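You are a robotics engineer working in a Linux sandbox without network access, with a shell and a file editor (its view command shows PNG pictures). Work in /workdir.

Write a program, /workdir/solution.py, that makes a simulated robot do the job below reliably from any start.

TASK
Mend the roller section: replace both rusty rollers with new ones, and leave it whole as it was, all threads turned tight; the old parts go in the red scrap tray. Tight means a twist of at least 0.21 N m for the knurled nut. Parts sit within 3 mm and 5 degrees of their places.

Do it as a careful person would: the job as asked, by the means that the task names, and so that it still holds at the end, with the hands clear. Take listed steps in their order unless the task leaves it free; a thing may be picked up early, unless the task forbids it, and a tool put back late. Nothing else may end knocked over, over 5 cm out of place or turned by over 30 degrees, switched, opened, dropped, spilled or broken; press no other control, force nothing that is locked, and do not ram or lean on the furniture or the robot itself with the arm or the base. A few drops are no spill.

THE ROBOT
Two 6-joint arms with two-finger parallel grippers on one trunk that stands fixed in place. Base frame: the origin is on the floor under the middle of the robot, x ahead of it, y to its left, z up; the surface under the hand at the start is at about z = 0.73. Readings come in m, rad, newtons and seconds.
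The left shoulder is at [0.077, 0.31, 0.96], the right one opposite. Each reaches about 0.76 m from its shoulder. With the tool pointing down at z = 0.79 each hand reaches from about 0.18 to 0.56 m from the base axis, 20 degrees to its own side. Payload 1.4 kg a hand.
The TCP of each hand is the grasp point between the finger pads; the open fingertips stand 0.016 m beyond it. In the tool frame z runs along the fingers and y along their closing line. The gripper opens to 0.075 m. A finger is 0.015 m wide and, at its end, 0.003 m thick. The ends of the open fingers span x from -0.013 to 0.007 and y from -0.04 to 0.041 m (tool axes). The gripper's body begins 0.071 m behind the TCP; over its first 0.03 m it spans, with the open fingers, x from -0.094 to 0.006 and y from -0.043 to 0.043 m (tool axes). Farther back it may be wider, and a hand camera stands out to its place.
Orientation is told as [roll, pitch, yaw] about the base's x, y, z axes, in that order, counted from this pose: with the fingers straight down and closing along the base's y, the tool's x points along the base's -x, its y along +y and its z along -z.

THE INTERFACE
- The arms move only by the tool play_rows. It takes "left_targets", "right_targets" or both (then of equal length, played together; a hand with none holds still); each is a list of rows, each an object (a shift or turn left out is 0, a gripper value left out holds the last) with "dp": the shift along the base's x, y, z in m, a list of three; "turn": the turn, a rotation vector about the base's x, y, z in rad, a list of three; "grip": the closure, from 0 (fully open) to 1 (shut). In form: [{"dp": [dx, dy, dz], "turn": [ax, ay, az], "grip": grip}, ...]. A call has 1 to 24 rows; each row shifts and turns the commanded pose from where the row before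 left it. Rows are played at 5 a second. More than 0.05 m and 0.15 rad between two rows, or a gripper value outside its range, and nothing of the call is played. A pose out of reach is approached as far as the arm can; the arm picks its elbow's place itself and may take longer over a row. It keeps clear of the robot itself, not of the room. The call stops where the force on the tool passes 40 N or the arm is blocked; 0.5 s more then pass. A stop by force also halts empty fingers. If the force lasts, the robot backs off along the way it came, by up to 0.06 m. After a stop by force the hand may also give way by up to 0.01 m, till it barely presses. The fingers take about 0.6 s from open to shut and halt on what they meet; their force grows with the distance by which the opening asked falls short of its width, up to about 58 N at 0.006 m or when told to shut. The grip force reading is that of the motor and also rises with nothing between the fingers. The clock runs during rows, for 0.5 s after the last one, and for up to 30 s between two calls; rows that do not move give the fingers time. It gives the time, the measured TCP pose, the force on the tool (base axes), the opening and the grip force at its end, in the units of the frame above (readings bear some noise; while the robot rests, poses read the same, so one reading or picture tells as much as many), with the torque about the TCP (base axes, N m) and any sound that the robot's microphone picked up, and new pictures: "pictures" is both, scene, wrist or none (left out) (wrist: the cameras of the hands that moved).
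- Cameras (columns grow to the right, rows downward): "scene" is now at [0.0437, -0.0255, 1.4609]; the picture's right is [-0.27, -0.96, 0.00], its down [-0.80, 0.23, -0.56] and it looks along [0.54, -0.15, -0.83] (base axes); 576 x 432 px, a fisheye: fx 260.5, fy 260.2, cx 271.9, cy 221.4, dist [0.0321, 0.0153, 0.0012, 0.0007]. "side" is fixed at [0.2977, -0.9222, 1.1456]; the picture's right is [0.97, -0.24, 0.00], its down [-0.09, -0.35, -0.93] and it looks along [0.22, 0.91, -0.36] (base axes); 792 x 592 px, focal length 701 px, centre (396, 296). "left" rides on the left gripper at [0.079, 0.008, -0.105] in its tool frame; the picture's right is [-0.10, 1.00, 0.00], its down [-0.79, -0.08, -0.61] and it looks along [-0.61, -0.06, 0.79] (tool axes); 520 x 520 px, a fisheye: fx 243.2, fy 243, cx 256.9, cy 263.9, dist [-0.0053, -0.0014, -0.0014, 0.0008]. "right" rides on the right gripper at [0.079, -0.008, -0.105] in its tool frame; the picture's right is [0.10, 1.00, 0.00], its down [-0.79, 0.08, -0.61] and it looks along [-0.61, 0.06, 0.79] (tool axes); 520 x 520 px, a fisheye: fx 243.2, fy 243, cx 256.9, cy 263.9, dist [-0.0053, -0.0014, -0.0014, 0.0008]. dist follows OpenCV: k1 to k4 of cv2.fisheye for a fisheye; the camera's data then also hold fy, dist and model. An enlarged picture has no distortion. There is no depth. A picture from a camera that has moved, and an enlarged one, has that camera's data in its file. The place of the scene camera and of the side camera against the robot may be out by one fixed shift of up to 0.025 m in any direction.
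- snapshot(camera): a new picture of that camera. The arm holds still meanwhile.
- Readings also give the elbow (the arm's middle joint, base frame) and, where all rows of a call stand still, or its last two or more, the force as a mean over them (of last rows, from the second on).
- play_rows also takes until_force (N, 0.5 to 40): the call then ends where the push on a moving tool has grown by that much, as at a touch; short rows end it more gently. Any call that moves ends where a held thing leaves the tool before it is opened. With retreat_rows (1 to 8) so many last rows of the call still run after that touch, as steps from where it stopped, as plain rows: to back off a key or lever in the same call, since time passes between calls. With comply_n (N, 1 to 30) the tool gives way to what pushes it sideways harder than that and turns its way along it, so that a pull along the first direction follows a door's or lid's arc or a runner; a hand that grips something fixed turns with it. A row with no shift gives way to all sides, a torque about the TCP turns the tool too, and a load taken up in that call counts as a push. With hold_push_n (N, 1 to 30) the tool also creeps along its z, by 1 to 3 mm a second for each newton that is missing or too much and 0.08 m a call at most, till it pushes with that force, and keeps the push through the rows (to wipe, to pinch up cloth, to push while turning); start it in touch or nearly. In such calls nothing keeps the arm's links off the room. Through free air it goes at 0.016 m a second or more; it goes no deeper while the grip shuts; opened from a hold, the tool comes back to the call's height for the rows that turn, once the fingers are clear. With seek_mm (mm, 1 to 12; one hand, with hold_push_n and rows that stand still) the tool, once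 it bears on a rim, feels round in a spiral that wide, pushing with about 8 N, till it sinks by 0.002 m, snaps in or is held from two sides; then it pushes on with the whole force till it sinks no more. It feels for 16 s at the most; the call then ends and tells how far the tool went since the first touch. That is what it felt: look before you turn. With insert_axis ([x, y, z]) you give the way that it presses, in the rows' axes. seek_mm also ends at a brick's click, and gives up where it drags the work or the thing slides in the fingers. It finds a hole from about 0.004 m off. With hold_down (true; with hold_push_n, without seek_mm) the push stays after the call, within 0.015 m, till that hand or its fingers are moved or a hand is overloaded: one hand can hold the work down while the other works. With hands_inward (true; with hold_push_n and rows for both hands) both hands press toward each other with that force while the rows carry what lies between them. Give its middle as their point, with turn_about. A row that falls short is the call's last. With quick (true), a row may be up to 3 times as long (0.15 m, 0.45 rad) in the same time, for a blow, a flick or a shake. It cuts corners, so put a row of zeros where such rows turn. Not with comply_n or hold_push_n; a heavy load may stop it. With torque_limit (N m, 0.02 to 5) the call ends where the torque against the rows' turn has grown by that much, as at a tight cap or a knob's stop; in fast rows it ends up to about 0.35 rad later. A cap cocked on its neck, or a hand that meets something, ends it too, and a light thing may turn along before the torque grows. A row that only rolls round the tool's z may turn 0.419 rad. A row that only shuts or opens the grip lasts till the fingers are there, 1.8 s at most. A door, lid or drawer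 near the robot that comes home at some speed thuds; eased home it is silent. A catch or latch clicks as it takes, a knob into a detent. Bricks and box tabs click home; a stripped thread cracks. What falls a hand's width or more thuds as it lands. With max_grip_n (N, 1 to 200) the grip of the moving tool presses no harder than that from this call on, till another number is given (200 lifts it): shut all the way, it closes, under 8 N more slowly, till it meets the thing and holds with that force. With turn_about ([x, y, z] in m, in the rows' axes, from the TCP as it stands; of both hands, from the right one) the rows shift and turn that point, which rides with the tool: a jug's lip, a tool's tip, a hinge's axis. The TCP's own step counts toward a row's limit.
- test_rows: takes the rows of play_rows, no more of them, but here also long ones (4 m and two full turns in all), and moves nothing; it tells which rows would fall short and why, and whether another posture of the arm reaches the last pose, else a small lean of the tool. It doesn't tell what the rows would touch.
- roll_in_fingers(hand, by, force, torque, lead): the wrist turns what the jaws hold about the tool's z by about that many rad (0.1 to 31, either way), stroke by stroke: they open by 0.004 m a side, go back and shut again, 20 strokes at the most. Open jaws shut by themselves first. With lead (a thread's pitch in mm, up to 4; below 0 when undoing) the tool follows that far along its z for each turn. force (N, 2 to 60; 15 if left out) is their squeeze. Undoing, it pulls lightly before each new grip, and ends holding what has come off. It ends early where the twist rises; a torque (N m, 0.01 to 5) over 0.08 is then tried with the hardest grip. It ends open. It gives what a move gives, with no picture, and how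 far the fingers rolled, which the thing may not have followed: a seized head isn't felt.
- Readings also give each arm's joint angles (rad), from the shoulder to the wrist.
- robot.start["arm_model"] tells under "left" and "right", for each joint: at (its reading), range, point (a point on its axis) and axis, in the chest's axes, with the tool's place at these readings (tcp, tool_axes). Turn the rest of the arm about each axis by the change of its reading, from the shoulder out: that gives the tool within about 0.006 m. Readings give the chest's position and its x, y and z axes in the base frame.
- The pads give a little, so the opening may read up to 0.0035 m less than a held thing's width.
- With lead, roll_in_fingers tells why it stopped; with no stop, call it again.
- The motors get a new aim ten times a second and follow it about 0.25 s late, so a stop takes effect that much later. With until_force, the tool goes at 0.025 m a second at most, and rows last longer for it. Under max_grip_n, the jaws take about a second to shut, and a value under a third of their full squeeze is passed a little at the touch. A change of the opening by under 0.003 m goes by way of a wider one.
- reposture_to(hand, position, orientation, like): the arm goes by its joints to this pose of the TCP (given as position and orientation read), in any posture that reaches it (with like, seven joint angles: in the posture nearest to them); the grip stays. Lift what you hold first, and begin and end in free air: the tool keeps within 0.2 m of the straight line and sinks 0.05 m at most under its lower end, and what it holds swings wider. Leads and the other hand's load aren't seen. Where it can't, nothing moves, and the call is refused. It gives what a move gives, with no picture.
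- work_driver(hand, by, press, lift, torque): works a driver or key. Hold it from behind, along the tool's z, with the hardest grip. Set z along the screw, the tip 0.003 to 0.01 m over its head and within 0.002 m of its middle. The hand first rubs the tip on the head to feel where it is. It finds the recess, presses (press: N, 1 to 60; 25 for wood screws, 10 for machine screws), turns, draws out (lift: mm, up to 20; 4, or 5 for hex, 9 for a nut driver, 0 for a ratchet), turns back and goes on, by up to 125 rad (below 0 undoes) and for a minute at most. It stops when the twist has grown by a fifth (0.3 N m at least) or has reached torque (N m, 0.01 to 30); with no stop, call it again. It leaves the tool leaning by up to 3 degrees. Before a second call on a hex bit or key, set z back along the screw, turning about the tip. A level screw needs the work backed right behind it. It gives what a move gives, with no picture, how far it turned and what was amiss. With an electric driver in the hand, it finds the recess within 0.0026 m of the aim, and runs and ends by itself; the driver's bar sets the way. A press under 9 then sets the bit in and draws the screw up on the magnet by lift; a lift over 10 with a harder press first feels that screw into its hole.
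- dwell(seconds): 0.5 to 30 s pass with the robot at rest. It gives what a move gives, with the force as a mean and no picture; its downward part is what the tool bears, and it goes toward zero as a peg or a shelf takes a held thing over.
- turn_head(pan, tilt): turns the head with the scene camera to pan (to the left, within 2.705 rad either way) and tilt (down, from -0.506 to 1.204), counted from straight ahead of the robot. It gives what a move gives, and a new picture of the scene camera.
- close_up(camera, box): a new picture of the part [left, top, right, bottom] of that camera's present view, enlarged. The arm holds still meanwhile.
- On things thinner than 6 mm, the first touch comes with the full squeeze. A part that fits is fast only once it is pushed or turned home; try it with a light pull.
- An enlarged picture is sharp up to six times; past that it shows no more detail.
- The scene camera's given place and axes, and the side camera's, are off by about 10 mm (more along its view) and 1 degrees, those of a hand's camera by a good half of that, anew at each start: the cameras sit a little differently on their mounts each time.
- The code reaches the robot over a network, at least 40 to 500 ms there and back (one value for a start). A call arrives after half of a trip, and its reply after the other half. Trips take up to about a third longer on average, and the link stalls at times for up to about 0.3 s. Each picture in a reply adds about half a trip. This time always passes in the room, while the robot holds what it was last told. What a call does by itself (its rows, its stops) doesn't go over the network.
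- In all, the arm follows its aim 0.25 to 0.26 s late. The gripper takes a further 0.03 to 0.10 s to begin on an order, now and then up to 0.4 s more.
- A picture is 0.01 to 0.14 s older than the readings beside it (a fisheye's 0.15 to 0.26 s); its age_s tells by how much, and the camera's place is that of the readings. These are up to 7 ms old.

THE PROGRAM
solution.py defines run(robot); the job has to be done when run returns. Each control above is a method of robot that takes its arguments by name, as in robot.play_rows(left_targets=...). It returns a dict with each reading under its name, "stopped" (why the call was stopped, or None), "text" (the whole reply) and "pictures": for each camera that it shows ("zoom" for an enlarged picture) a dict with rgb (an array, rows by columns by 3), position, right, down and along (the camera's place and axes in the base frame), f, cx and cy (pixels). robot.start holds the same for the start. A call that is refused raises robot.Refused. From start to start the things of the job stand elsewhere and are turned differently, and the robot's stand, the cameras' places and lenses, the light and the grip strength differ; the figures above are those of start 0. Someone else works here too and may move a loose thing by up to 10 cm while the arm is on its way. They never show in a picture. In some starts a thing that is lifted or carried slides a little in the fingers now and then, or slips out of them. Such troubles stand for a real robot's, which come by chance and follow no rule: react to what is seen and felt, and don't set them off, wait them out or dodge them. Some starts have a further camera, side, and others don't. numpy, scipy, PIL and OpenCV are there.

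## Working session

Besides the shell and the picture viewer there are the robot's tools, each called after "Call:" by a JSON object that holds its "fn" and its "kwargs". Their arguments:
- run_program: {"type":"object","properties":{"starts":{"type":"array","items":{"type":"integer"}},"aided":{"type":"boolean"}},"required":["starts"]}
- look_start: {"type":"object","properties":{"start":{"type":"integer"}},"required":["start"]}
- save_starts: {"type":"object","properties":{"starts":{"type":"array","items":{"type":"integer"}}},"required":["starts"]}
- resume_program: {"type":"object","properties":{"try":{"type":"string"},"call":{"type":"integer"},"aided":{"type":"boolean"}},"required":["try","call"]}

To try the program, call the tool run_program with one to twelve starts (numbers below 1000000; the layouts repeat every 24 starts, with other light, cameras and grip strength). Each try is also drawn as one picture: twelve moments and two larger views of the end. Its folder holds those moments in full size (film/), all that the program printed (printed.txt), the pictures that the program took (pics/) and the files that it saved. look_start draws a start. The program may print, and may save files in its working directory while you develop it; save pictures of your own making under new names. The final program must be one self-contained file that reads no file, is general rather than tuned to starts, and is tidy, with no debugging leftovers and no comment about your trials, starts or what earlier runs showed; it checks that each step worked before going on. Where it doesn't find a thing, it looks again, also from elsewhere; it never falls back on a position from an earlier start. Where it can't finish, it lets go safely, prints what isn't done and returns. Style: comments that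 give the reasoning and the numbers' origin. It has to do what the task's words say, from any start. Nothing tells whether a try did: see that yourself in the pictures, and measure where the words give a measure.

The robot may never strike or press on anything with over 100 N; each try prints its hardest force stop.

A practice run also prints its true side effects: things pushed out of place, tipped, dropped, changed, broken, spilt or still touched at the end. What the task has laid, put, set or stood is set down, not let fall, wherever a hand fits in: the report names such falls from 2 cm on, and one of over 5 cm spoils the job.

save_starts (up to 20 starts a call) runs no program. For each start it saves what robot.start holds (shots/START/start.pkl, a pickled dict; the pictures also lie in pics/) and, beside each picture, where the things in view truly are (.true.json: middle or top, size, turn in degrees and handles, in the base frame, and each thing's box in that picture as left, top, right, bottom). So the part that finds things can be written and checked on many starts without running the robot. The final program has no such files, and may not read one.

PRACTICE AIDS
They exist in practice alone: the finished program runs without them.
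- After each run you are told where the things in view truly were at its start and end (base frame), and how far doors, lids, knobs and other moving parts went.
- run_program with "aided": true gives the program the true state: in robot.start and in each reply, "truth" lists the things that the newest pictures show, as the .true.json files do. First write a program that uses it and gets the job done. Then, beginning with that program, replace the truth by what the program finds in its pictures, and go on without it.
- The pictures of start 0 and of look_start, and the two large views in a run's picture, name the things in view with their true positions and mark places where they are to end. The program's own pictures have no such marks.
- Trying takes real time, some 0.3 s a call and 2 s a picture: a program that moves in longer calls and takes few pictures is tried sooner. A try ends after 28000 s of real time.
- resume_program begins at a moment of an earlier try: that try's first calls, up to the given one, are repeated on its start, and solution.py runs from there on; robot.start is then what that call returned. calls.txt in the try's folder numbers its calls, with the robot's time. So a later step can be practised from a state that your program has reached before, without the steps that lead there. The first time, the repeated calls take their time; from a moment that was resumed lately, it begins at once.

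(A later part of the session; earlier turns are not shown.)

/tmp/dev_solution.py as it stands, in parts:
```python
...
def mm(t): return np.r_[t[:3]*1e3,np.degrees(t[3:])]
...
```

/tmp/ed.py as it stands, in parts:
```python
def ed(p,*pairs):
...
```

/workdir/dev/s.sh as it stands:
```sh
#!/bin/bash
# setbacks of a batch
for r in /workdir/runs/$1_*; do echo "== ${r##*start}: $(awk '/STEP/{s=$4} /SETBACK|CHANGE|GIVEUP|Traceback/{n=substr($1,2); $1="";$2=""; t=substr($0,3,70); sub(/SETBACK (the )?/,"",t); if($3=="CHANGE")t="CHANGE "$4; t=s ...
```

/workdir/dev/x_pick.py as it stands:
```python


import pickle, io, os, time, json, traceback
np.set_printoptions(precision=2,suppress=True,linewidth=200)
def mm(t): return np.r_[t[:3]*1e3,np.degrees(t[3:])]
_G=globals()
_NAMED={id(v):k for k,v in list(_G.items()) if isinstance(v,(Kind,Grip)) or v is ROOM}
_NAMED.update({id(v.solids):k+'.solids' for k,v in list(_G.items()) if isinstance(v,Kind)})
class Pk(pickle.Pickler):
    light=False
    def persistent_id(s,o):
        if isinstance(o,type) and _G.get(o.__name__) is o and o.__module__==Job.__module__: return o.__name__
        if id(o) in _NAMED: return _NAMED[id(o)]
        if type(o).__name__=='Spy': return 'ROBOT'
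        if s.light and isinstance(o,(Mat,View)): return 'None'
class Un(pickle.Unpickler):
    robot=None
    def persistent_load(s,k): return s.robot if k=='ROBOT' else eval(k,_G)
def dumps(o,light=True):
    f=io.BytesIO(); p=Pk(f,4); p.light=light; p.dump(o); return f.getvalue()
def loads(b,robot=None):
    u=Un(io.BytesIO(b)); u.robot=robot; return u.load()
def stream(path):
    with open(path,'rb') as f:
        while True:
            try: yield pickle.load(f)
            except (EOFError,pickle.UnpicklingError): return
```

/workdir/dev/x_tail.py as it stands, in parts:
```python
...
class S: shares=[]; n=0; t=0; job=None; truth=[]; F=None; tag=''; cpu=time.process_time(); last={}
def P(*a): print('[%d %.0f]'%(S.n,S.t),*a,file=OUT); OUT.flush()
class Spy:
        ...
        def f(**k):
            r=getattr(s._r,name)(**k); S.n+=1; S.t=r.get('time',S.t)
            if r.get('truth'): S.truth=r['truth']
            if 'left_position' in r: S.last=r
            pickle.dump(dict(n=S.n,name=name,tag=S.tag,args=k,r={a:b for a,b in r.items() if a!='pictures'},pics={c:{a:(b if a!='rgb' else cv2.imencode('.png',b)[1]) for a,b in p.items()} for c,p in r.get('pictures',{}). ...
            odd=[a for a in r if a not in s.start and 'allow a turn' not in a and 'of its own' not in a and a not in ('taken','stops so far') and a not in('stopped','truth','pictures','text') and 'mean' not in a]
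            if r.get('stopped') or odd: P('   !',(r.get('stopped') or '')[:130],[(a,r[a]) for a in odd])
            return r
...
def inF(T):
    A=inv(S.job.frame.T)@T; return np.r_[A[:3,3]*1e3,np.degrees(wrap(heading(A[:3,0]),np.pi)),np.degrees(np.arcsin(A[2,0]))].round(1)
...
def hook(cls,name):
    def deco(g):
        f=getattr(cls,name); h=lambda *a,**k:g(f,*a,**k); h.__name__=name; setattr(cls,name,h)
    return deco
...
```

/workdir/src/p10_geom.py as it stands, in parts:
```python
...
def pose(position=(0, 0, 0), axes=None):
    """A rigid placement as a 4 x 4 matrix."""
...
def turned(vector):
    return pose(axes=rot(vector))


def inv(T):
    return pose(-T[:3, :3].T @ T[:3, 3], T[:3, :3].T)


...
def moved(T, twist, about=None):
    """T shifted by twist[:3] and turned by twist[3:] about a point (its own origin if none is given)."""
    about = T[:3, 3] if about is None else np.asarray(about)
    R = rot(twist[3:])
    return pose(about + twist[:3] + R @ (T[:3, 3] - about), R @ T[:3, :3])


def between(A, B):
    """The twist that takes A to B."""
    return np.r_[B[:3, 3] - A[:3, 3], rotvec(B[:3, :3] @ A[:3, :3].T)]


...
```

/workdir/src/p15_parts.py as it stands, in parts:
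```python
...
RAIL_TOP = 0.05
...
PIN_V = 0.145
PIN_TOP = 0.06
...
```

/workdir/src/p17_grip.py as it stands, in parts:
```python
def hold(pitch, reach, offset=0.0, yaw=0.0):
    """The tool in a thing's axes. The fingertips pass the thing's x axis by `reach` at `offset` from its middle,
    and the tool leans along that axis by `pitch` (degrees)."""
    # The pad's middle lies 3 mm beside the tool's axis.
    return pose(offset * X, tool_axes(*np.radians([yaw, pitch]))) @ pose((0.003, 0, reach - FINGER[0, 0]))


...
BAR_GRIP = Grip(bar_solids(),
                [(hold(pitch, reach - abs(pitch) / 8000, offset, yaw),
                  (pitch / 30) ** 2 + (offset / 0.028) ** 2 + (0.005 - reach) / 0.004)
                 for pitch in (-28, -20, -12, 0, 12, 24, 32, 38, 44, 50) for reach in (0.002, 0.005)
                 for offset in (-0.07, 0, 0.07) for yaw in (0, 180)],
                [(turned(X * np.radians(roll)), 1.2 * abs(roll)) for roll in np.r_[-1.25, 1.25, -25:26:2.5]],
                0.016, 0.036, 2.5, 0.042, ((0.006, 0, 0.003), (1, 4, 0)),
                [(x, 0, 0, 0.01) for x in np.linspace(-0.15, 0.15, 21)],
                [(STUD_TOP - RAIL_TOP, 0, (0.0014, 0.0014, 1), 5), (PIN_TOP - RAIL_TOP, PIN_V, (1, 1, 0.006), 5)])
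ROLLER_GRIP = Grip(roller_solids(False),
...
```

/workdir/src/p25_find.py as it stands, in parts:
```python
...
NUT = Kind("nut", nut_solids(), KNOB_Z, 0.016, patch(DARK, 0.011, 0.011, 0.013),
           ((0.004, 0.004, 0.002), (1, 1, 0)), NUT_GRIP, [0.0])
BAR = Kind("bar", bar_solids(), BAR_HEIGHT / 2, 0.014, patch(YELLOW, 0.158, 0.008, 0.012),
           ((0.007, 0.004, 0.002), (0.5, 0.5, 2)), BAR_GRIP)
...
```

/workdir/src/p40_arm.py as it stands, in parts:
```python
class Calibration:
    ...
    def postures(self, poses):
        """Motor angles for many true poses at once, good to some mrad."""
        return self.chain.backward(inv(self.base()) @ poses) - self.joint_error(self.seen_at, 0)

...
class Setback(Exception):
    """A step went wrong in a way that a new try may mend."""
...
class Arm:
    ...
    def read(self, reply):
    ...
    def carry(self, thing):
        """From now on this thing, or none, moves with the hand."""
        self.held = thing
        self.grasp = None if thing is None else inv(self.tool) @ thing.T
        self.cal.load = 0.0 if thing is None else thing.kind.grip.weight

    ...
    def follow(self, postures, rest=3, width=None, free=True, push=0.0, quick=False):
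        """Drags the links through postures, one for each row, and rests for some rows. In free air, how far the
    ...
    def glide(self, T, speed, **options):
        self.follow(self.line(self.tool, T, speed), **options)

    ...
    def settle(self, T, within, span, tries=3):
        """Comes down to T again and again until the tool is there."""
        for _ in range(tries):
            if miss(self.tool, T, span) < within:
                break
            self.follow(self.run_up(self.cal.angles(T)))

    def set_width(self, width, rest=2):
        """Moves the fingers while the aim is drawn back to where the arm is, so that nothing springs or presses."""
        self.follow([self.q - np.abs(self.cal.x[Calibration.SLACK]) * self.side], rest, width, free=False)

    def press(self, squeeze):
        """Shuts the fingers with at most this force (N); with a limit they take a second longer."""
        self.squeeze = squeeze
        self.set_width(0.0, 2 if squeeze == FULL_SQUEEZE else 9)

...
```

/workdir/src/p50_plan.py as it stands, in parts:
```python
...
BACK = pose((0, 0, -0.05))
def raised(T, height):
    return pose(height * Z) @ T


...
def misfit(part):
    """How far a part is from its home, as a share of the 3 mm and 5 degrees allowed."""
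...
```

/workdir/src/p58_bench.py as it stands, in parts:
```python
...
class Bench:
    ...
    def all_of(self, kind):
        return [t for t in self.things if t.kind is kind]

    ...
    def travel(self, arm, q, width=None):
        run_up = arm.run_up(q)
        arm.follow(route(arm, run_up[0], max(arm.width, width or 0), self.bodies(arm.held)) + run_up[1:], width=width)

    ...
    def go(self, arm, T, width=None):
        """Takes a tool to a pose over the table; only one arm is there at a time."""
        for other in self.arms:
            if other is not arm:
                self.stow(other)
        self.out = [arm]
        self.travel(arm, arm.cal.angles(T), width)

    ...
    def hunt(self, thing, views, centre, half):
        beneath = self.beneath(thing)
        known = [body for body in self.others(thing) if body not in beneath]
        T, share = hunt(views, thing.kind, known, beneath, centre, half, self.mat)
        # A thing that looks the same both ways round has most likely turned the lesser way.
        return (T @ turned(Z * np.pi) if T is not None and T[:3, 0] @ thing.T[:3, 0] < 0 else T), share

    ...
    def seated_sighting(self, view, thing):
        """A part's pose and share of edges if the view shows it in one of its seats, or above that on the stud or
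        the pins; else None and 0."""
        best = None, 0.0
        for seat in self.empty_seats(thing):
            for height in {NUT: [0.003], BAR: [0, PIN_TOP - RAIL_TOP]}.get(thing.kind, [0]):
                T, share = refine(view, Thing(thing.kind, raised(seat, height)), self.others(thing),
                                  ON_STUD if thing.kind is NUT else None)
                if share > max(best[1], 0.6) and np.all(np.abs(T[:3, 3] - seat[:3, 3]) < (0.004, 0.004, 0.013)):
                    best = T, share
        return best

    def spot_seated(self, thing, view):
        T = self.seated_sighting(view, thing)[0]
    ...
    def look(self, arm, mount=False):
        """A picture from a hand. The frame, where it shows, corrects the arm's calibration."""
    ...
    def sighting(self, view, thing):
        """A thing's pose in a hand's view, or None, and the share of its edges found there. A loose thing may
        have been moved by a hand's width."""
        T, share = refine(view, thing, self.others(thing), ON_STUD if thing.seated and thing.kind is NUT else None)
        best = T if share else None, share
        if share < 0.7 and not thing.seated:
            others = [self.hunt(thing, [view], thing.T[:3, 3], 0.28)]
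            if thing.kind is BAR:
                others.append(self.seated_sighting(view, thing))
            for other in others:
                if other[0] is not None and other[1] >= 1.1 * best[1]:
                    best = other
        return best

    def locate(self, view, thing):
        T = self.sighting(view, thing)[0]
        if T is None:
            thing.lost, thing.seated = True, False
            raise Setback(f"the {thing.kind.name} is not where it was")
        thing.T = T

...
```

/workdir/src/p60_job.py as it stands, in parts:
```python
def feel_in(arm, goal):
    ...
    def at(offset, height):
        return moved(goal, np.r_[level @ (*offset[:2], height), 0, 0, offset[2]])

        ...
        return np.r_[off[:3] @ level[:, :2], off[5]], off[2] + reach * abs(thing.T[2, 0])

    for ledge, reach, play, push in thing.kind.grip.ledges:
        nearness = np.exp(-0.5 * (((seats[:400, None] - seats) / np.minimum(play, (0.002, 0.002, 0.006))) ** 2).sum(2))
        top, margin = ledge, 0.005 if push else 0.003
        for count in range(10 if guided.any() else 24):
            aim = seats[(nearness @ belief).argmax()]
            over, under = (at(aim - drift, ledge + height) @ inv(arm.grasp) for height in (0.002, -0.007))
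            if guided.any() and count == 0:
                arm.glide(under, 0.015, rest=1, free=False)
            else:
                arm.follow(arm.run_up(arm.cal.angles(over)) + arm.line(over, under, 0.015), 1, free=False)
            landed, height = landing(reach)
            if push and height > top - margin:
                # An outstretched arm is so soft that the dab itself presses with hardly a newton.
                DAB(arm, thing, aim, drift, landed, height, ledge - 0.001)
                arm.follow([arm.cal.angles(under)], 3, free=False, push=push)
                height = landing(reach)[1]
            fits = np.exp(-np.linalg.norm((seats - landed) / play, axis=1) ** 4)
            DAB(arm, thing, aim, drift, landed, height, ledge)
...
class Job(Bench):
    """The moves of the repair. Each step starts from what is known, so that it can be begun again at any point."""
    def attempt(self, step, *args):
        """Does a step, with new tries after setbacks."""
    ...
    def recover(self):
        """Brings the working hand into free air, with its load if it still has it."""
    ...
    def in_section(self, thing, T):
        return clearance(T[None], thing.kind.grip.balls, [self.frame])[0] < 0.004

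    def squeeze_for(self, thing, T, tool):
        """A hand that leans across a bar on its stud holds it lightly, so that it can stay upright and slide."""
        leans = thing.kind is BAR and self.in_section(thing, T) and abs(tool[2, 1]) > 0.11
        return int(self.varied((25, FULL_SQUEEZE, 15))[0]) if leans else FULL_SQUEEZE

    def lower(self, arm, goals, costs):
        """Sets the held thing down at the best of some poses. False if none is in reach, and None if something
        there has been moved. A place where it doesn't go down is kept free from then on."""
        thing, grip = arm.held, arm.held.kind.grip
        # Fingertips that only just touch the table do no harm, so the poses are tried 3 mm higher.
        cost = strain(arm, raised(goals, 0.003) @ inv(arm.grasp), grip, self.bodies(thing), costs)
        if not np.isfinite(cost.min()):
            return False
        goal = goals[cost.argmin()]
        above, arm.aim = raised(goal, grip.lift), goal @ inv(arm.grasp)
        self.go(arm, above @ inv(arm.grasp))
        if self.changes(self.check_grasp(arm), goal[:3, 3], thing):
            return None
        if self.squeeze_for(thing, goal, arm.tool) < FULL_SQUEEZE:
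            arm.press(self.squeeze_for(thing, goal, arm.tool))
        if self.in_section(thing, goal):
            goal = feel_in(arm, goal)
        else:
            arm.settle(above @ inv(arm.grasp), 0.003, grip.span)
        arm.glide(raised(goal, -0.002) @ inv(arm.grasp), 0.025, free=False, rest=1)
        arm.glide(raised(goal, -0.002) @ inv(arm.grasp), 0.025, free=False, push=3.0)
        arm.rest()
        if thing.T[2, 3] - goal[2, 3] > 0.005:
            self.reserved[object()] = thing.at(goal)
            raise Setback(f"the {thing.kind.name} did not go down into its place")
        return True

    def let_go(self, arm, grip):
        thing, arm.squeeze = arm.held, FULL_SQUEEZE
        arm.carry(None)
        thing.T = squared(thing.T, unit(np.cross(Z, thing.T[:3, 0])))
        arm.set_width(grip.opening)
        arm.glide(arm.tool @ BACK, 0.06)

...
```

```bash
cd /workdir; cat > /tmp/e1.py <<'E'
exec(open('/workdir/dev/ed.py').read())
ed('src/p17_grip.py',
", (PIN_TOP - RAIL_TOP, PIN_V, (1, 1, 0.006), 5)]","]",
"np.r_[-1.25, 1.25, -25:26:2.5]","np.r_[-3.75:4:2.5, -25:26:2.5]")
ed('src/p60_job.py',
'''            if guided.any() and count == 0:
                arm.glide(under, 0.015, rest=1, free=False)
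            else:
                arm.follow(''','''            arm.follow(''',
('        if self.squeeze_for(thing, goal, arm.tool) < FULL','        if self.in_section(thing, goal):'),'',
('        if thing.T[2, 3] - goal[2, 3] > 0.005:','    def let_go('),'''        off = thing.T[:3, 3] - goal[:3, 3]
        if off[2] > 0.004 and thing.kind is BAR and self.in_section(thing, goal) and np.hypot(*off[:2]) < 0.006:
            self.jiggle(arm, raised(goal, 0.007) @ inv(arm.grasp))
        elif off[2] > 0.005:
            self.reserved[object()] = thing.at(goal)
            raise Setback(f"the {thing.kind.name} did not go down into its place")
        return True

    def jiggle(self, arm, T):
        """Loosens the fingers from a bar that is on its stud but has caught on the pins, and nudges it to and fro
        around the tool pose T. So it stands upright and slides over them by its own weight."""
        arm.cal.load = 0.0
        arm.set_width(BAR_GRIP.size + 0.006)
        for side in (0, 1, -1, 1, -1, 0):
            arm.glide(T @ pose(0.008 * side * Y), 0.02, rest=1, free=False)

''')
ed('src/p58_bench.py',
('        if share < 0.7 and not thing.seated:','        return best\n\n    def locate'),'''        if thing.kind is BAR and not thing.seated and np.linalg.norm(thing.T[:3, 3] - thing.home[:3, 3]) < 0.03:
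            best = max(best, self.seated_sighting(view, thing), key=lambda option: option[1])
        if best[1] < 0.7 and not thing.seated:
            other = self.hunt(thing, [view], thing.T[:3, 3], 0.28)
            if other[0] is not None and other[1] >= 1.1 * best[1]:
                best = other
''')
E
python3 /tmp/e1.py; cat >> dev/x_tail.py <<'E'
@hook(Job,'jiggle')
def _(f,s,arm,T):
    P(' JIGGLE from',inF(arm.held.T)); g=arm.glide; ys=[]
    def spy(*a,**k): g(*a,**k); ys.append(mm(between(T,arm.tool))[[0,2]].round(0).tolist())
    arm.glide=spy
    try: f(s,arm,T)
    finally: del arm.glide
    P('  ',*ys)
E
cat > dev/e10.py <<'E'

def extra(job):
    nut=job.all_of(NUT)[1]; bar=job.all_of(BAR)[1]; P('STEP 7 x')
    job.attempt(job.take_off, nut)
    if job.frame.T[0,3]<0.52:
        for rep in range(3):
            P('STEP',8+2*rep,'park'); job.attempt(job.park, bar); P('STEP',9+2*rep,'seat'); job.attempt(job.seat, bar)
        return
    P('STEP 8 trials'); arm=job.arms[0]; n='right'; bar.seated=False
    def tool(pitch,roll,up,untwist=0):
        best=None
        for yaw in (0,180):
            for s in (-1,1):
                T=raised(bar.home,up)@turned(X*np.radians(roll*s))@hold(pitch,0.003-pitch/8000,0,yaw); q=arm.cal.postures(T[None])[0]
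                if best is None or arm.chain.room(q).min()>best[0]: best=arm.chain.room(q).min(),T,s
        return best
    def show(tag,T0):
        r=arm.reply; d=between(T0,arm.tool); return '%s x%.0f z%.1f r%.1f w%.1f F%.0f,%.0f'%(tag,d[0]*1e3,d[2]*1e3,np.degrees(d[4]),arm.width*1e3,r[n+'_contact_force'][0],r[n+'_contact_force'][2])
    for pitch,roll,up,sq,un in ((44,20,0.001,200,5),(44,20,0.004,200,5),(44,16,0.006,200,0),(44,16,0.004,25,0),(24,23,0.003,200,5),(44,22,0.003,200,8),(32,19,0.006,200,2),(44,20,0.001,25,5)):
        try:
            room,T,s=tool(pitch,roll,up); arm.aim=T
            job.go(arm,T@BACK,0.036); arm.carry(None); v=job.look(arm); bar.T=bar.home; job.locate(v,bar)
            if misfit(bar)>1:
                job.jiggle2(arm,tool(44,17,0.007)[1]) ; arm.set_width(0.036); arm.glide(T@BACK,0.05); job.locate(job.look(arm),bar)
            arm.settle(T@BACK,0.004,0.03); arm.glide(T,0.04); arm.settle(T,0.0015,0.03)
            o=[show('at',T)]; arm.press(sq); arm.set_width(0.0); o.append(show('shut',T)); A=arm.tool; arm.cal.load=2.5
            U=moved(A,np.r_[0,0,0,-s*np.radians(un)*bar.home[:3,0]],bar.home[:3,3]-0.004*Z)
            if un: arm.glide(U,0.02,free=False,rest=2); o.append(show('un',T))
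            for h in (0.012,0.024):
                arm.glide(raised(U,h),0.02,free=False,rest=2); o.append(show('up',T))
                if arm.tool[2,3]-A[2,3]>0.014: break
            job.look(arm); tr=[t for t in S.truth if t['name']=='guide bar' and t['centre'][0]>0.6]
            arm.cal.load=0; arm.glide(U,0.02,free=False,rest=2); o.append(show('dn',T))
            P('TRIAL',pitch,roll,up,sq,un,'room %.2f'%room,' | '.join(o),[(t['centre'][2],t['yaw'],t.get('tilt')) for t in tr])
            arm.squeeze=200; arm.set_width(0.036); arm.glide(T@BACK,0.05)
        except Setback as e:
            P('TRIAL',pitch,roll,up,sq,un,'FAIL',' | '.join(o)); arm.cal.load=0; bar.lost=False; job.recover()
def jiggle2(s,arm,T):
    arm.glide(T,0.04); arm.set_width(0.022); P(' JIG2')
    for side in (1,-1,1,-1,0): arm.glide(T@pose(0.008*side*Y),0.02,rest=1,free=False)
Job.jiggle2=jiggle2
E
dev/mk.sh '{"until":7}' dev/e10.py
```

```text
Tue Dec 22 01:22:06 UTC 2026
```

Call:
{"fn": "run_program", "kwargs": {"starts": [28,52,24,46], "aided": true}}

```text
start 28: the program ran to its end; ended at 701 s after 241 calls; force stops 0; side effects: none; picture: runs/026_start28/film.png
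truly, at the start (base frame, m): steel roller middle [0.436, 0.272, 0.75], turned -73.0 degrees; steel roller middle [0.545, -0.105, 0.774], turned -90.0 degrees; steel roller middle [0.417, 0.062, 0.75], turned 93.0 degrees; steel roller middle [0.545, -0.245, 0.774], turned -90.0 degrees; guide bar middle [0.452, -0.14, 0.789], turned -90.0 degrees; guide bar middle [0.638, -0.14, 0.789], turned -90.0 degrees; knurled nut middle [0.452, -0.14, 0.808], turned -90.0 degrees; knurled nut middle [0.638, -0.14, 0.808], turned -90.0 degrees; rusty roller middle [0.545, -0.035, 0.774], turned -90.0 degrees; rusty roller middle [0.545, -0.175, 0.774], turned -90.0 degrees; red scrap tray top [0.515, -0.475, 0.733], turned -90.0 degrees; roller cradle middle [0.515, 0.18, 0.74], turned -90.0 degrees; scrap tray middle [0.515, -0.475, 0.752], turned -90.0 degrees
truly, at the end (base frame, m): steel roller middle [0.436, 0.272, 0.75], turned -73.0 degrees; steel roller middle [0.545, -0.105, 0.774], turned -90.0 degrees; steel roller middle [0.417, 0.062, 0.75], turned 93.0 degrees; steel roller middle [0.545, -0.245, 0.774], turned -90.0 degrees; guide bar middle [0.452, -0.14, 0.789], turned -90.0 degrees; guide bar middle [0.638, -0.139, 0.789], turned -90.0 degrees; knurled nut middle [0.452, -0.14, 0.808], turned -90.0 degrees; knurled nut middle [0.373, 0.154, 0.74], turned -6.0 degrees; rusty roller middle [0.545, -0.035, 0.774], turned -90.0 degrees; rusty roller middle [0.543, -0.175, 0.774], turned -90.0 degrees; red scrap tray top [0.515, -0.475, 0.733], turned -90.0 degrees; leaflet middle [0.82, -0.115, 0.863], turned -80.0 degrees; scrap tray middle [0.515, -0.475, 0.752], turned -90.0 degrees; roller cradle middle [0.515, 0.18, 0.74], turned -90.0 degrees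; brown mailer right front ear middle [0.363, 0.885, 0.731], turned to -0.0 degrees (shut 90.0, open 0.0); spare reflector middle [0.495, 0.685, 0.739], turned 10.0 degrees
truly, parts that move: brown mailer right inner wall turns from 90 (shut) to 0 (open) degrees: 0 at the start, 0 to 0 on the way, 0 at the end; brown mailer right front ear turns from 90 (shut) to 0 (open) degrees: -0 at the start, -0 to -0 on the way, -0 at the end; brown mailer right wall top turns from 90 (shut) to 0 (open) degrees: 0 at the start, 0 to 0 on the way, 0 at the end

start 52: the program ran to its end; ended at 662 s after 229 calls; force stops 0; side effects: none; picture: runs/026_start52/film.png
truly, at the start (base frame, m): steel roller middle [0.436, 0.271, 0.75], turned -73.0 degrees; steel roller middle [0.545, -0.105, 0.774], turned -90.0 degrees; steel roller middle [0.417, 0.061, 0.75], turned 93.0 degrees; steel roller middle [0.545, -0.245, 0.774], turned -90.0 degrees; guide bar middle [0.452, -0.14, 0.789], turned -90.0 degrees; guide bar middle [0.638, -0.14, 0.789], turned -90.0 degrees; knurled nut middle [0.452, -0.14, 0.808], turned -90.0 degrees; knurled nut middle [0.638, -0.14, 0.808], turned -90.0 degrees; rusty roller middle [0.545, -0.035, 0.774], turned -90.0 degrees; rusty roller middle [0.545, -0.175, 0.774], turned -90.0 degrees; red scrap tray top [0.515, -0.475, 0.733], turned -90.0 degrees; roller cradle middle [0.515, 0.18, 0.74], turned -90.0 degrees; scrap tray middle [0.515, -0.475, 0.752], turned -90.0 degrees
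truly, at the end (base frame, m): steel roller middle [0.436, 0.271, 0.75], turned -73.0 degrees; steel roller middle [0.545, -0.105, 0.774], turned -90.0 degrees; steel roller middle [0.417, 0.061, 0.75], turned 93.0 degrees; steel roller middle [0.545, -0.245, 0.774], turned -90.0 degrees; guide bar middle [0.452, -0.14, 0.789], turned -90.0 degrees; guide bar middle [0.638, -0.14, 0.789], turned -90.0 degrees; knurled nut middle [0.452, -0.14, 0.808], turned -90.0 degrees; knurled nut middle [0.379, 0.152, 0.74], turned -7.0 degrees; rusty roller middle [0.545, -0.035, 0.774], turned -90.0 degrees; rusty roller middle [0.545, -0.175, 0.774], turned -90.0 degrees; red scrap tray top [0.515, -0.475, 0.733], turned -90.0 degrees; leaflet middle [0.82, -0.116, 0.863], turned -80.0 degrees; scrap tray middle [0.515, -0.475, 0.752], turned -90.0 degrees; roller cradle middle [0.515, 0.18, 0.74], turned -90.0 degrees; brown mailer right front ear middle [0.363, 0.885, 0.731], turned to -0.0 degrees (shut 90.0, open 0.0)
truly, parts that move: brown mailer right front ear turns from 90 (shut) to 0 (open) degrees: -0 at the start, -0 to -0 on the way, -0 at the end; brown mailer right inner wall turns from 90 (shut) to 0 (open) degrees: 0 at the start, 0 to 0 on the way, 0 at the end; brown mailer right wall top turns from 90 (shut) to 0 (open) degrees: 0 at the start, 0 to 0 on the way, 0 at the end

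start 24: the program ran to its end; ended at 843 s after 298 calls; force stops 0; side effects: none; picture: runs/026_start24/film.png
truly, at the start (base frame, m): steel roller middle [0.521, 0.363, 0.75], turned -90.0 degrees; steel roller middle [0.495, -0.055, 0.774], turned -90.0 degrees; steel roller middle [0.502, 0.174, 0.758], turned -125.0 degrees; steel roller middle [0.495, -0.195, 0.774], turned -90.0 degrees; guide bar middle [0.402, -0.09, 0.789], turned -90.0 degrees; guide bar middle [0.588, -0.09, 0.789], turned -90.0 degrees; knurled nut middle [0.402, -0.09, 0.808], turned -90.0 degrees; knurled nut middle [0.588, -0.09, 0.808], turned -90.0 degrees; rusty roller middle [0.495, 0.015, 0.774], turned -90.0 degrees; rusty roller middle [0.495, -0.125, 0.774], turned -90.0 degrees; red scrap tray top [0.465, -0.425, 0.733], turned -90.0 degrees; roller cradle middle [0.523, 0.204, 0.74], turned -125.0 degrees; scrap tray middle [0.465, -0.425, 0.752], turned -90.0 degrees
truly, at the end (base frame, m): steel roller middle [0.521, 0.363, 0.75], turned -90.0 degrees; steel roller middle [0.495, -0.055, 0.774], turned -90.0 degrees; steel roller middle [0.502, 0.174, 0.758], turned -125.0 degrees; steel roller middle [0.495, -0.195, 0.774], turned -90.0 degrees; guide bar middle [0.402, -0.09, 0.789], turned -90.0 degrees; guide bar middle [0.588, -0.09, 0.789], turned -90.0 degrees; knurled nut middle [0.402, -0.09, 0.808], turned -90.0 degrees; knurled nut middle [0.51, -0.293, 0.74], turned -72.0 degrees; rusty roller middle [0.495, 0.015, 0.774], turned -90.0 degrees; rusty roller middle [0.495, -0.125, 0.774], turned -90.0 degrees; red scrap tray top [0.465, -0.425, 0.733], turned -90.0 degrees; leaflet middle [0.747, -0.168, 0.863], turned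 -82.0 degrees; scrap tray middle [0.465, -0.425, 0.752], turned -90.0 degrees; roller cradle middle [0.523, 0.204, 0.74], turned -125.0 degrees; spare reflector middle [0.445, 0.735, 0.739], turned 10.0 degrees; brown mailer right inner wall middle [0.41, 0.861, 0.731], turned to 0.0 degrees (shut 90.0, open 0.0)
truly, parts that move: brown mailer right front ear turns from 90 (shut) to 0 (open) degrees: -0 at the start, -0 to -0 on the way, -0 at the end; brown mailer right inner wall turns from 90 (shut) to 0 (open) degrees: 0 at the start, 0 to 0 on the way, 0 at the end

start 46: the program ran to its end; ended at 776 s after 246 calls; force stops 0; side effects: none; picture: runs/026_start46/film.png
truly, at the start (base frame, m): steel roller middle [0.452, 0.361, 0.758], turned -90.0 degrees; steel roller middle [0.495, -0.005, 0.774], turned -90.0 degrees; steel roller middle [0.585, 0.233, 0.752], turned 40.0 degrees; steel roller middle [0.495, -0.145, 0.774], turned -90.0 degrees; guide bar middle [0.402, -0.04, 0.789], turned -90.0 degrees; guide bar middle [0.588, -0.04, 0.789], turned -90.0 degrees; knurled nut middle [0.402, -0.04, 0.808], turned -90.0 degrees; knurled nut middle [0.588, -0.04, 0.808], turned -90.0 degrees; rusty roller middle [0.495, 0.065, 0.774], turned -90.0 degrees; rusty roller middle [0.495, -0.075, 0.774], turned -90.0 degrees; red scrap tray top [0.465, -0.375, 0.733], turned -90.0 degrees; roller cradle middle [0.452, 0.325, 0.74], turned -90.0 degrees; scrap tray middle [0.465, -0.375, 0.752], turned -90.0 degrees
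truly, at the end (base frame, m): steel roller middle [0.452, 0.361, 0.758], turned -90.0 degrees; steel roller middle [0.495, -0.005, 0.774], turned -90.0 degrees; steel roller middle [0.585, 0.233, 0.752], turned 40.0 degrees; steel roller middle [0.495, -0.145, 0.774], turned -90.0 degrees; guide bar middle [0.402, -0.04, 0.789], turned -90.0 degrees; guide bar middle [0.588, -0.04, 0.789], turned -90.0 degrees; knurled nut middle [0.402, -0.04, 0.808], turned -90.0 degrees; knurled nut middle [0.379, 0.18, 0.74], turned -82.0 degrees; rusty roller middle [0.495, 0.065, 0.774], turned -90.0 degrees; rusty roller middle [0.495, -0.075, 0.774], turned -90.0 degrees; red scrap tray top [0.465, -0.375, 0.733], turned -90.0 degrees; leaflet middle [0.779, -0.116, 0.863], turned -101.0 degrees; scrap tray middle [0.465, -0.375, 0.752], turned -90.0 degrees; spare reflector middle [0.445, 0.785, 0.739], turned 10.0 degrees; roller cradle middle [0.452, 0.325, 0.74], turned -90.0 degrees
```

```bash
cd /workdir; dev/s.sh 026; grep -h -e TRIAL -e JIG runs/026_start{28,52}/out.txt | cut -d']' -f2-
```

```text
== 24: 
== 28:  | s8@178 stopped in row 8 (right hand): the held th | s8@220 stopped in row 5 (right hand): the held th
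== 46:  | s7@111 nut does not show in the fingers as it sho
== 52: 
 TRIAL 44 20 0.001 200 5 room 0.51 at x-1 z-1.0 r0.4 w36.0 F-2,1 | shut x0 z1.0 r0.8 w17.9 F-2,-0 | un x3 z1.6 r5.8 w17.0 F-0,-1 | up x3 z3.5 r5.6 w17.0 F10,-9 | up x6 z4.9 r5.5 w17.0 F10,-13 | dn x4 z3.1 r5.4 w17.0 F-0,-4 [(0.79, -90.0, 5)]
 TRIAL 44 20 0.004 200 5 room 0.50 at x-0 z-2.1 r0.0 w35.6 F-2,1 | shut x-1 z-0.3 r0.5 w17.5 F-0,-0 | un x3 z0.2 r5.2 w16.6 F-2,-3 | up x3 z2.4 r5.1 w16.4 F5,-10 | up x5 z3.3 r5.3 w16.4 F12,-12 | dn x2 z1.7 r5.0 w16.4 F1,-5 [(0.79, -90.0, 5)]
 TRIAL 44 16 0.006 200 0 room 0.27 at x1 z0.9 r-0.5 w36.2 F-4,1 | shut x-1 z1.4 r-0.3 w16.1 F5,2 | up x1 z3.9 r-0.3 w15.8 F1,-10 | up x1 z4.6 r-0.2 w15.8 F6,-13 | dn x-1 z4.0 r-0.2 w15.8 F8,-1 [(0.79, -90.0, 5)]
 TRIAL 44 16 0.004 25 0 FAIL at x-0 z-0.5 r-0.1 w35.8 F1,1 | shut x-1 z-0.1 r-0.3 w17.0 F4,2 | up x1 z1.6 r-0.6 w17.0 F0,-9
 TRIAL 24 23 0.003 200 5 room 0.57 at x-0 z-0.1 r0.3 w35.7 F-2,1 | shut x0 z1.1 r0.3 w18.4 F-1,-0 | un x2 z2.4 r5.2 w16.5 F-7,-3 | up x2 z3.1 r5.6 w16.4 F-4,-6 | up x4 z9.8 r5.6 w16.1 F1,-13 | dn x0 z8.5 r5.6 w16.1 F8,1 [(0.793, -90.0, 5)]
 TRIAL 44 22 0.003 200 8 room 0.59 at x1 z-0.5 r-0.3 w36.4 F-0,1 | shut x-0 z0.4 r0.7 w18.3 F0,2 | un x-21 z-30.4 r15.9 w16.3 F0,-7 | up x6 z18.7 r7.7 w16.2 F-1,-8 | dn x4 z4.7 r8.3 w16.2 F6,-2 [(0.79, -90.0, 5)]
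 TRIAL 32 19 0.006 200 2 FAIL at x0 z1.7 r-0.2 w36.0 F-2,1 | shut x-1 z1.9 r0.1 w16.0 F1,-0 | un x0 z3.7 r2.1 w15.4 F-8,-2
 TRIAL 44 20 0.001 25 5 room 0.51 at x0 z1.7 r-0.2 w36.3 F0,2 | shut x-2 z3.1 r0.2 w17.8 F3,2 | un x2 z3.9 r4.7 w16.8 F-2,-2 | up x4 z6.0 r4.6 w16.9 F1,-11 | up x4 z10.8 r4.8 w16.6 F5,-9 | dn x1 z11.5 r4.6 w16.5 F1,-1 [(0.793, -90.0, 5)]
 TRIAL 44 20 0.001 200 5 room 0.52 at x-0 z0.2 r0.1 w36.2 F-1,2 | shut x-0 z2.2 r0.1 w17.3 F1,0 | un x3 z3.3 r4.5 w16.3 F-6,-1 | up x5 z5.8 r4.4 w16.3 F2,-13 | up x6 z7.0 r4.5 w16.3 F6,-16 | dn x4 z4.2 r4.3 w16.5 F-1,-5 [(0.79, -90.0, 5)]
 TRIAL 44 20 0.004 200 5 room 0.51 at x-1 z-0.8 r0.1 w36.6 F-0,2 | shut x-0 z1.2 r-0.0 w17.1 F0,1 | un x3 z1.7 r4.6 w16.2 F-3,-0 | up x5 z4.2 r4.5 w16.2 F1,-10 | up x6 z5.4 r4.6 w16.2 F3,-14 | dn x2 z3.9 r4.6 w16.2 F8,-2 [(0.79, -90.0, 5)]
 TRIAL 44 16 0.006 200 0 room 0.29 at x-0 z-1.1 r-0.1 w36.2 F1,2 | shut x0 z0.5 r-0.2 w16.0 F-0,0 | up x2 z2.3 r-0.3 w16.0 F2,-9 | up x2 z3.1 r-0.2 w16.0 F4,-13 | dn x-0 z1.7 r-0.5 w16.0 F10,-0 [(0.79, -90.0, 5)]
 TRIAL 44 16 0.004 25 0 room 0.29 at x-1 z0.0 r0.1 w36.1 F-2,1 | shut x0 z1.1 r-0.4 w16.7 F-1,1 | up x2 z5.4 r-0.3 w16.3 F0,-9 | up x2 z14.0 r-0.1 w16.3 F2,-7 | dn x0 z13.0 r-0.7 w16.3 F6,-1 [(0.798, -90.0, 5)]
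 TRIAL 24 23 0.003 200 5 room 0.58 at x0 z-1.4 r0.3 w36.3 F1,1 | shut x1 z-0.4 r0.0 w18.7 F2,-1 | un x3 z0.8 r5.0 w16.8 F-4,-0 | up x3 z1.4 r5.3 w16.7 F-8,-6 | up x5 z7.0 r5.3 w16.4 F1,-14 | dn x2 z5.9 r5.5 w16.4 F8,1 [(0.792, -90.0, 5)]
 TRIAL 44 22 0.003 200 8 room 0.61 at x-1 z-0.3 r0.2 w36.4 F-6,1 | shut x-1 z1.5 r0.3 w17.2 F1,2 | un x4 z3.4 r7.5 w15.8 F0,-1 | up x6 z2.6 r8.0 w15.8 F3,-6 | up x7 z5.7 r7.4 w15.8 F6,-10 | dn x4 z5.5 r7.3 w15.8 F1,-4 [(0.79, -90.0, 5)]
 TRIAL 32 19 0.006 200 2 room 0.44 at x-1 z-2.0 r0.4 w35.9 F-2,0 | shut x0 z-0.1 r0.1 w16.5 F-1,-0 | un x2 z-0.0 r2.1 w15.9 F-10,-3 | up x2 z6.8 r2.1 w16.0 F-1,-11 | up x3 z7.7 r2.1 w16.0 F2,-12 | dn x1 z6.7 r1.9 w16.0 F7,1 [(0.794, -90.0, 5)]
 TRIAL 44 20 0.001 25 5 room 0.52 at x-1 z0.1 r-0.1 w36.0 F1,1 | shut x0 z1.9 r-0.3 w17.7 F-1,-0 | un x4 z2.6 r4.4 w16.9 F-8,-2 | up x5 z4.9 r4.2 w16.9 F0,-11 | up x4 z8.2 r4.3 w16.6 F4,-12 | dn x3 z6.6 r4.4 w16.6 F5,-4 [(0.792, -90.0, 5)]
```

```bash
cd /workdir && wc -l src/*.py && cat dev/mk.sh && ls dev | head -80
```

```text
   236 src/p10_geom.py
    95 src/p15_parts.py
    54 src/p17_grip.py
   184 src/p20_fit.py
   210 src/p25_find.py
    57 src/p30_kin.py
   311 src/p40_arm.py
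   188 src/p50_plan.py
    98 src/p55_nut.py
   264 src/p58_bench.py
   395 src/p60_job.py
  2092 total
#!/bin/bash
# mk.sh 'json cfg' [extra files] : dev build ; mk.sh final : clean build
cd /workdir; parts=$(for p in p10_geom p20_fit p15_parts p17_grip p25_find p30_kin p40_arm p50_plan p55_nut p58_bench p60_job; do echo src/$p.py; done)
if [ "$1" = final ]; then cat $parts > solution.py; else echo "${1:-{\}}" > dev/cfg.json; shift; cat $parts dev/x_pick.py dev/x_tail.py "$@" > solution.py; fi
python3 -c "compile(open('solution.py').read(),'s','exec')"; date
b.sh
band.npy
cfg.json
dw.py
e10.py
e4.py
e5.py
e6.py
e7.py
e8.py
e9.py
ed.py
f.sh
jumps.py
mk.sh
mock.py
o.sh
replay.py
s.sh
src_023
t_band.py
t_fit.py
t_grasp.py
t_lead.py
t_loc.py
t_map.py
t_survey.py
x_log.py
x_pick.py
x_tail.py
```

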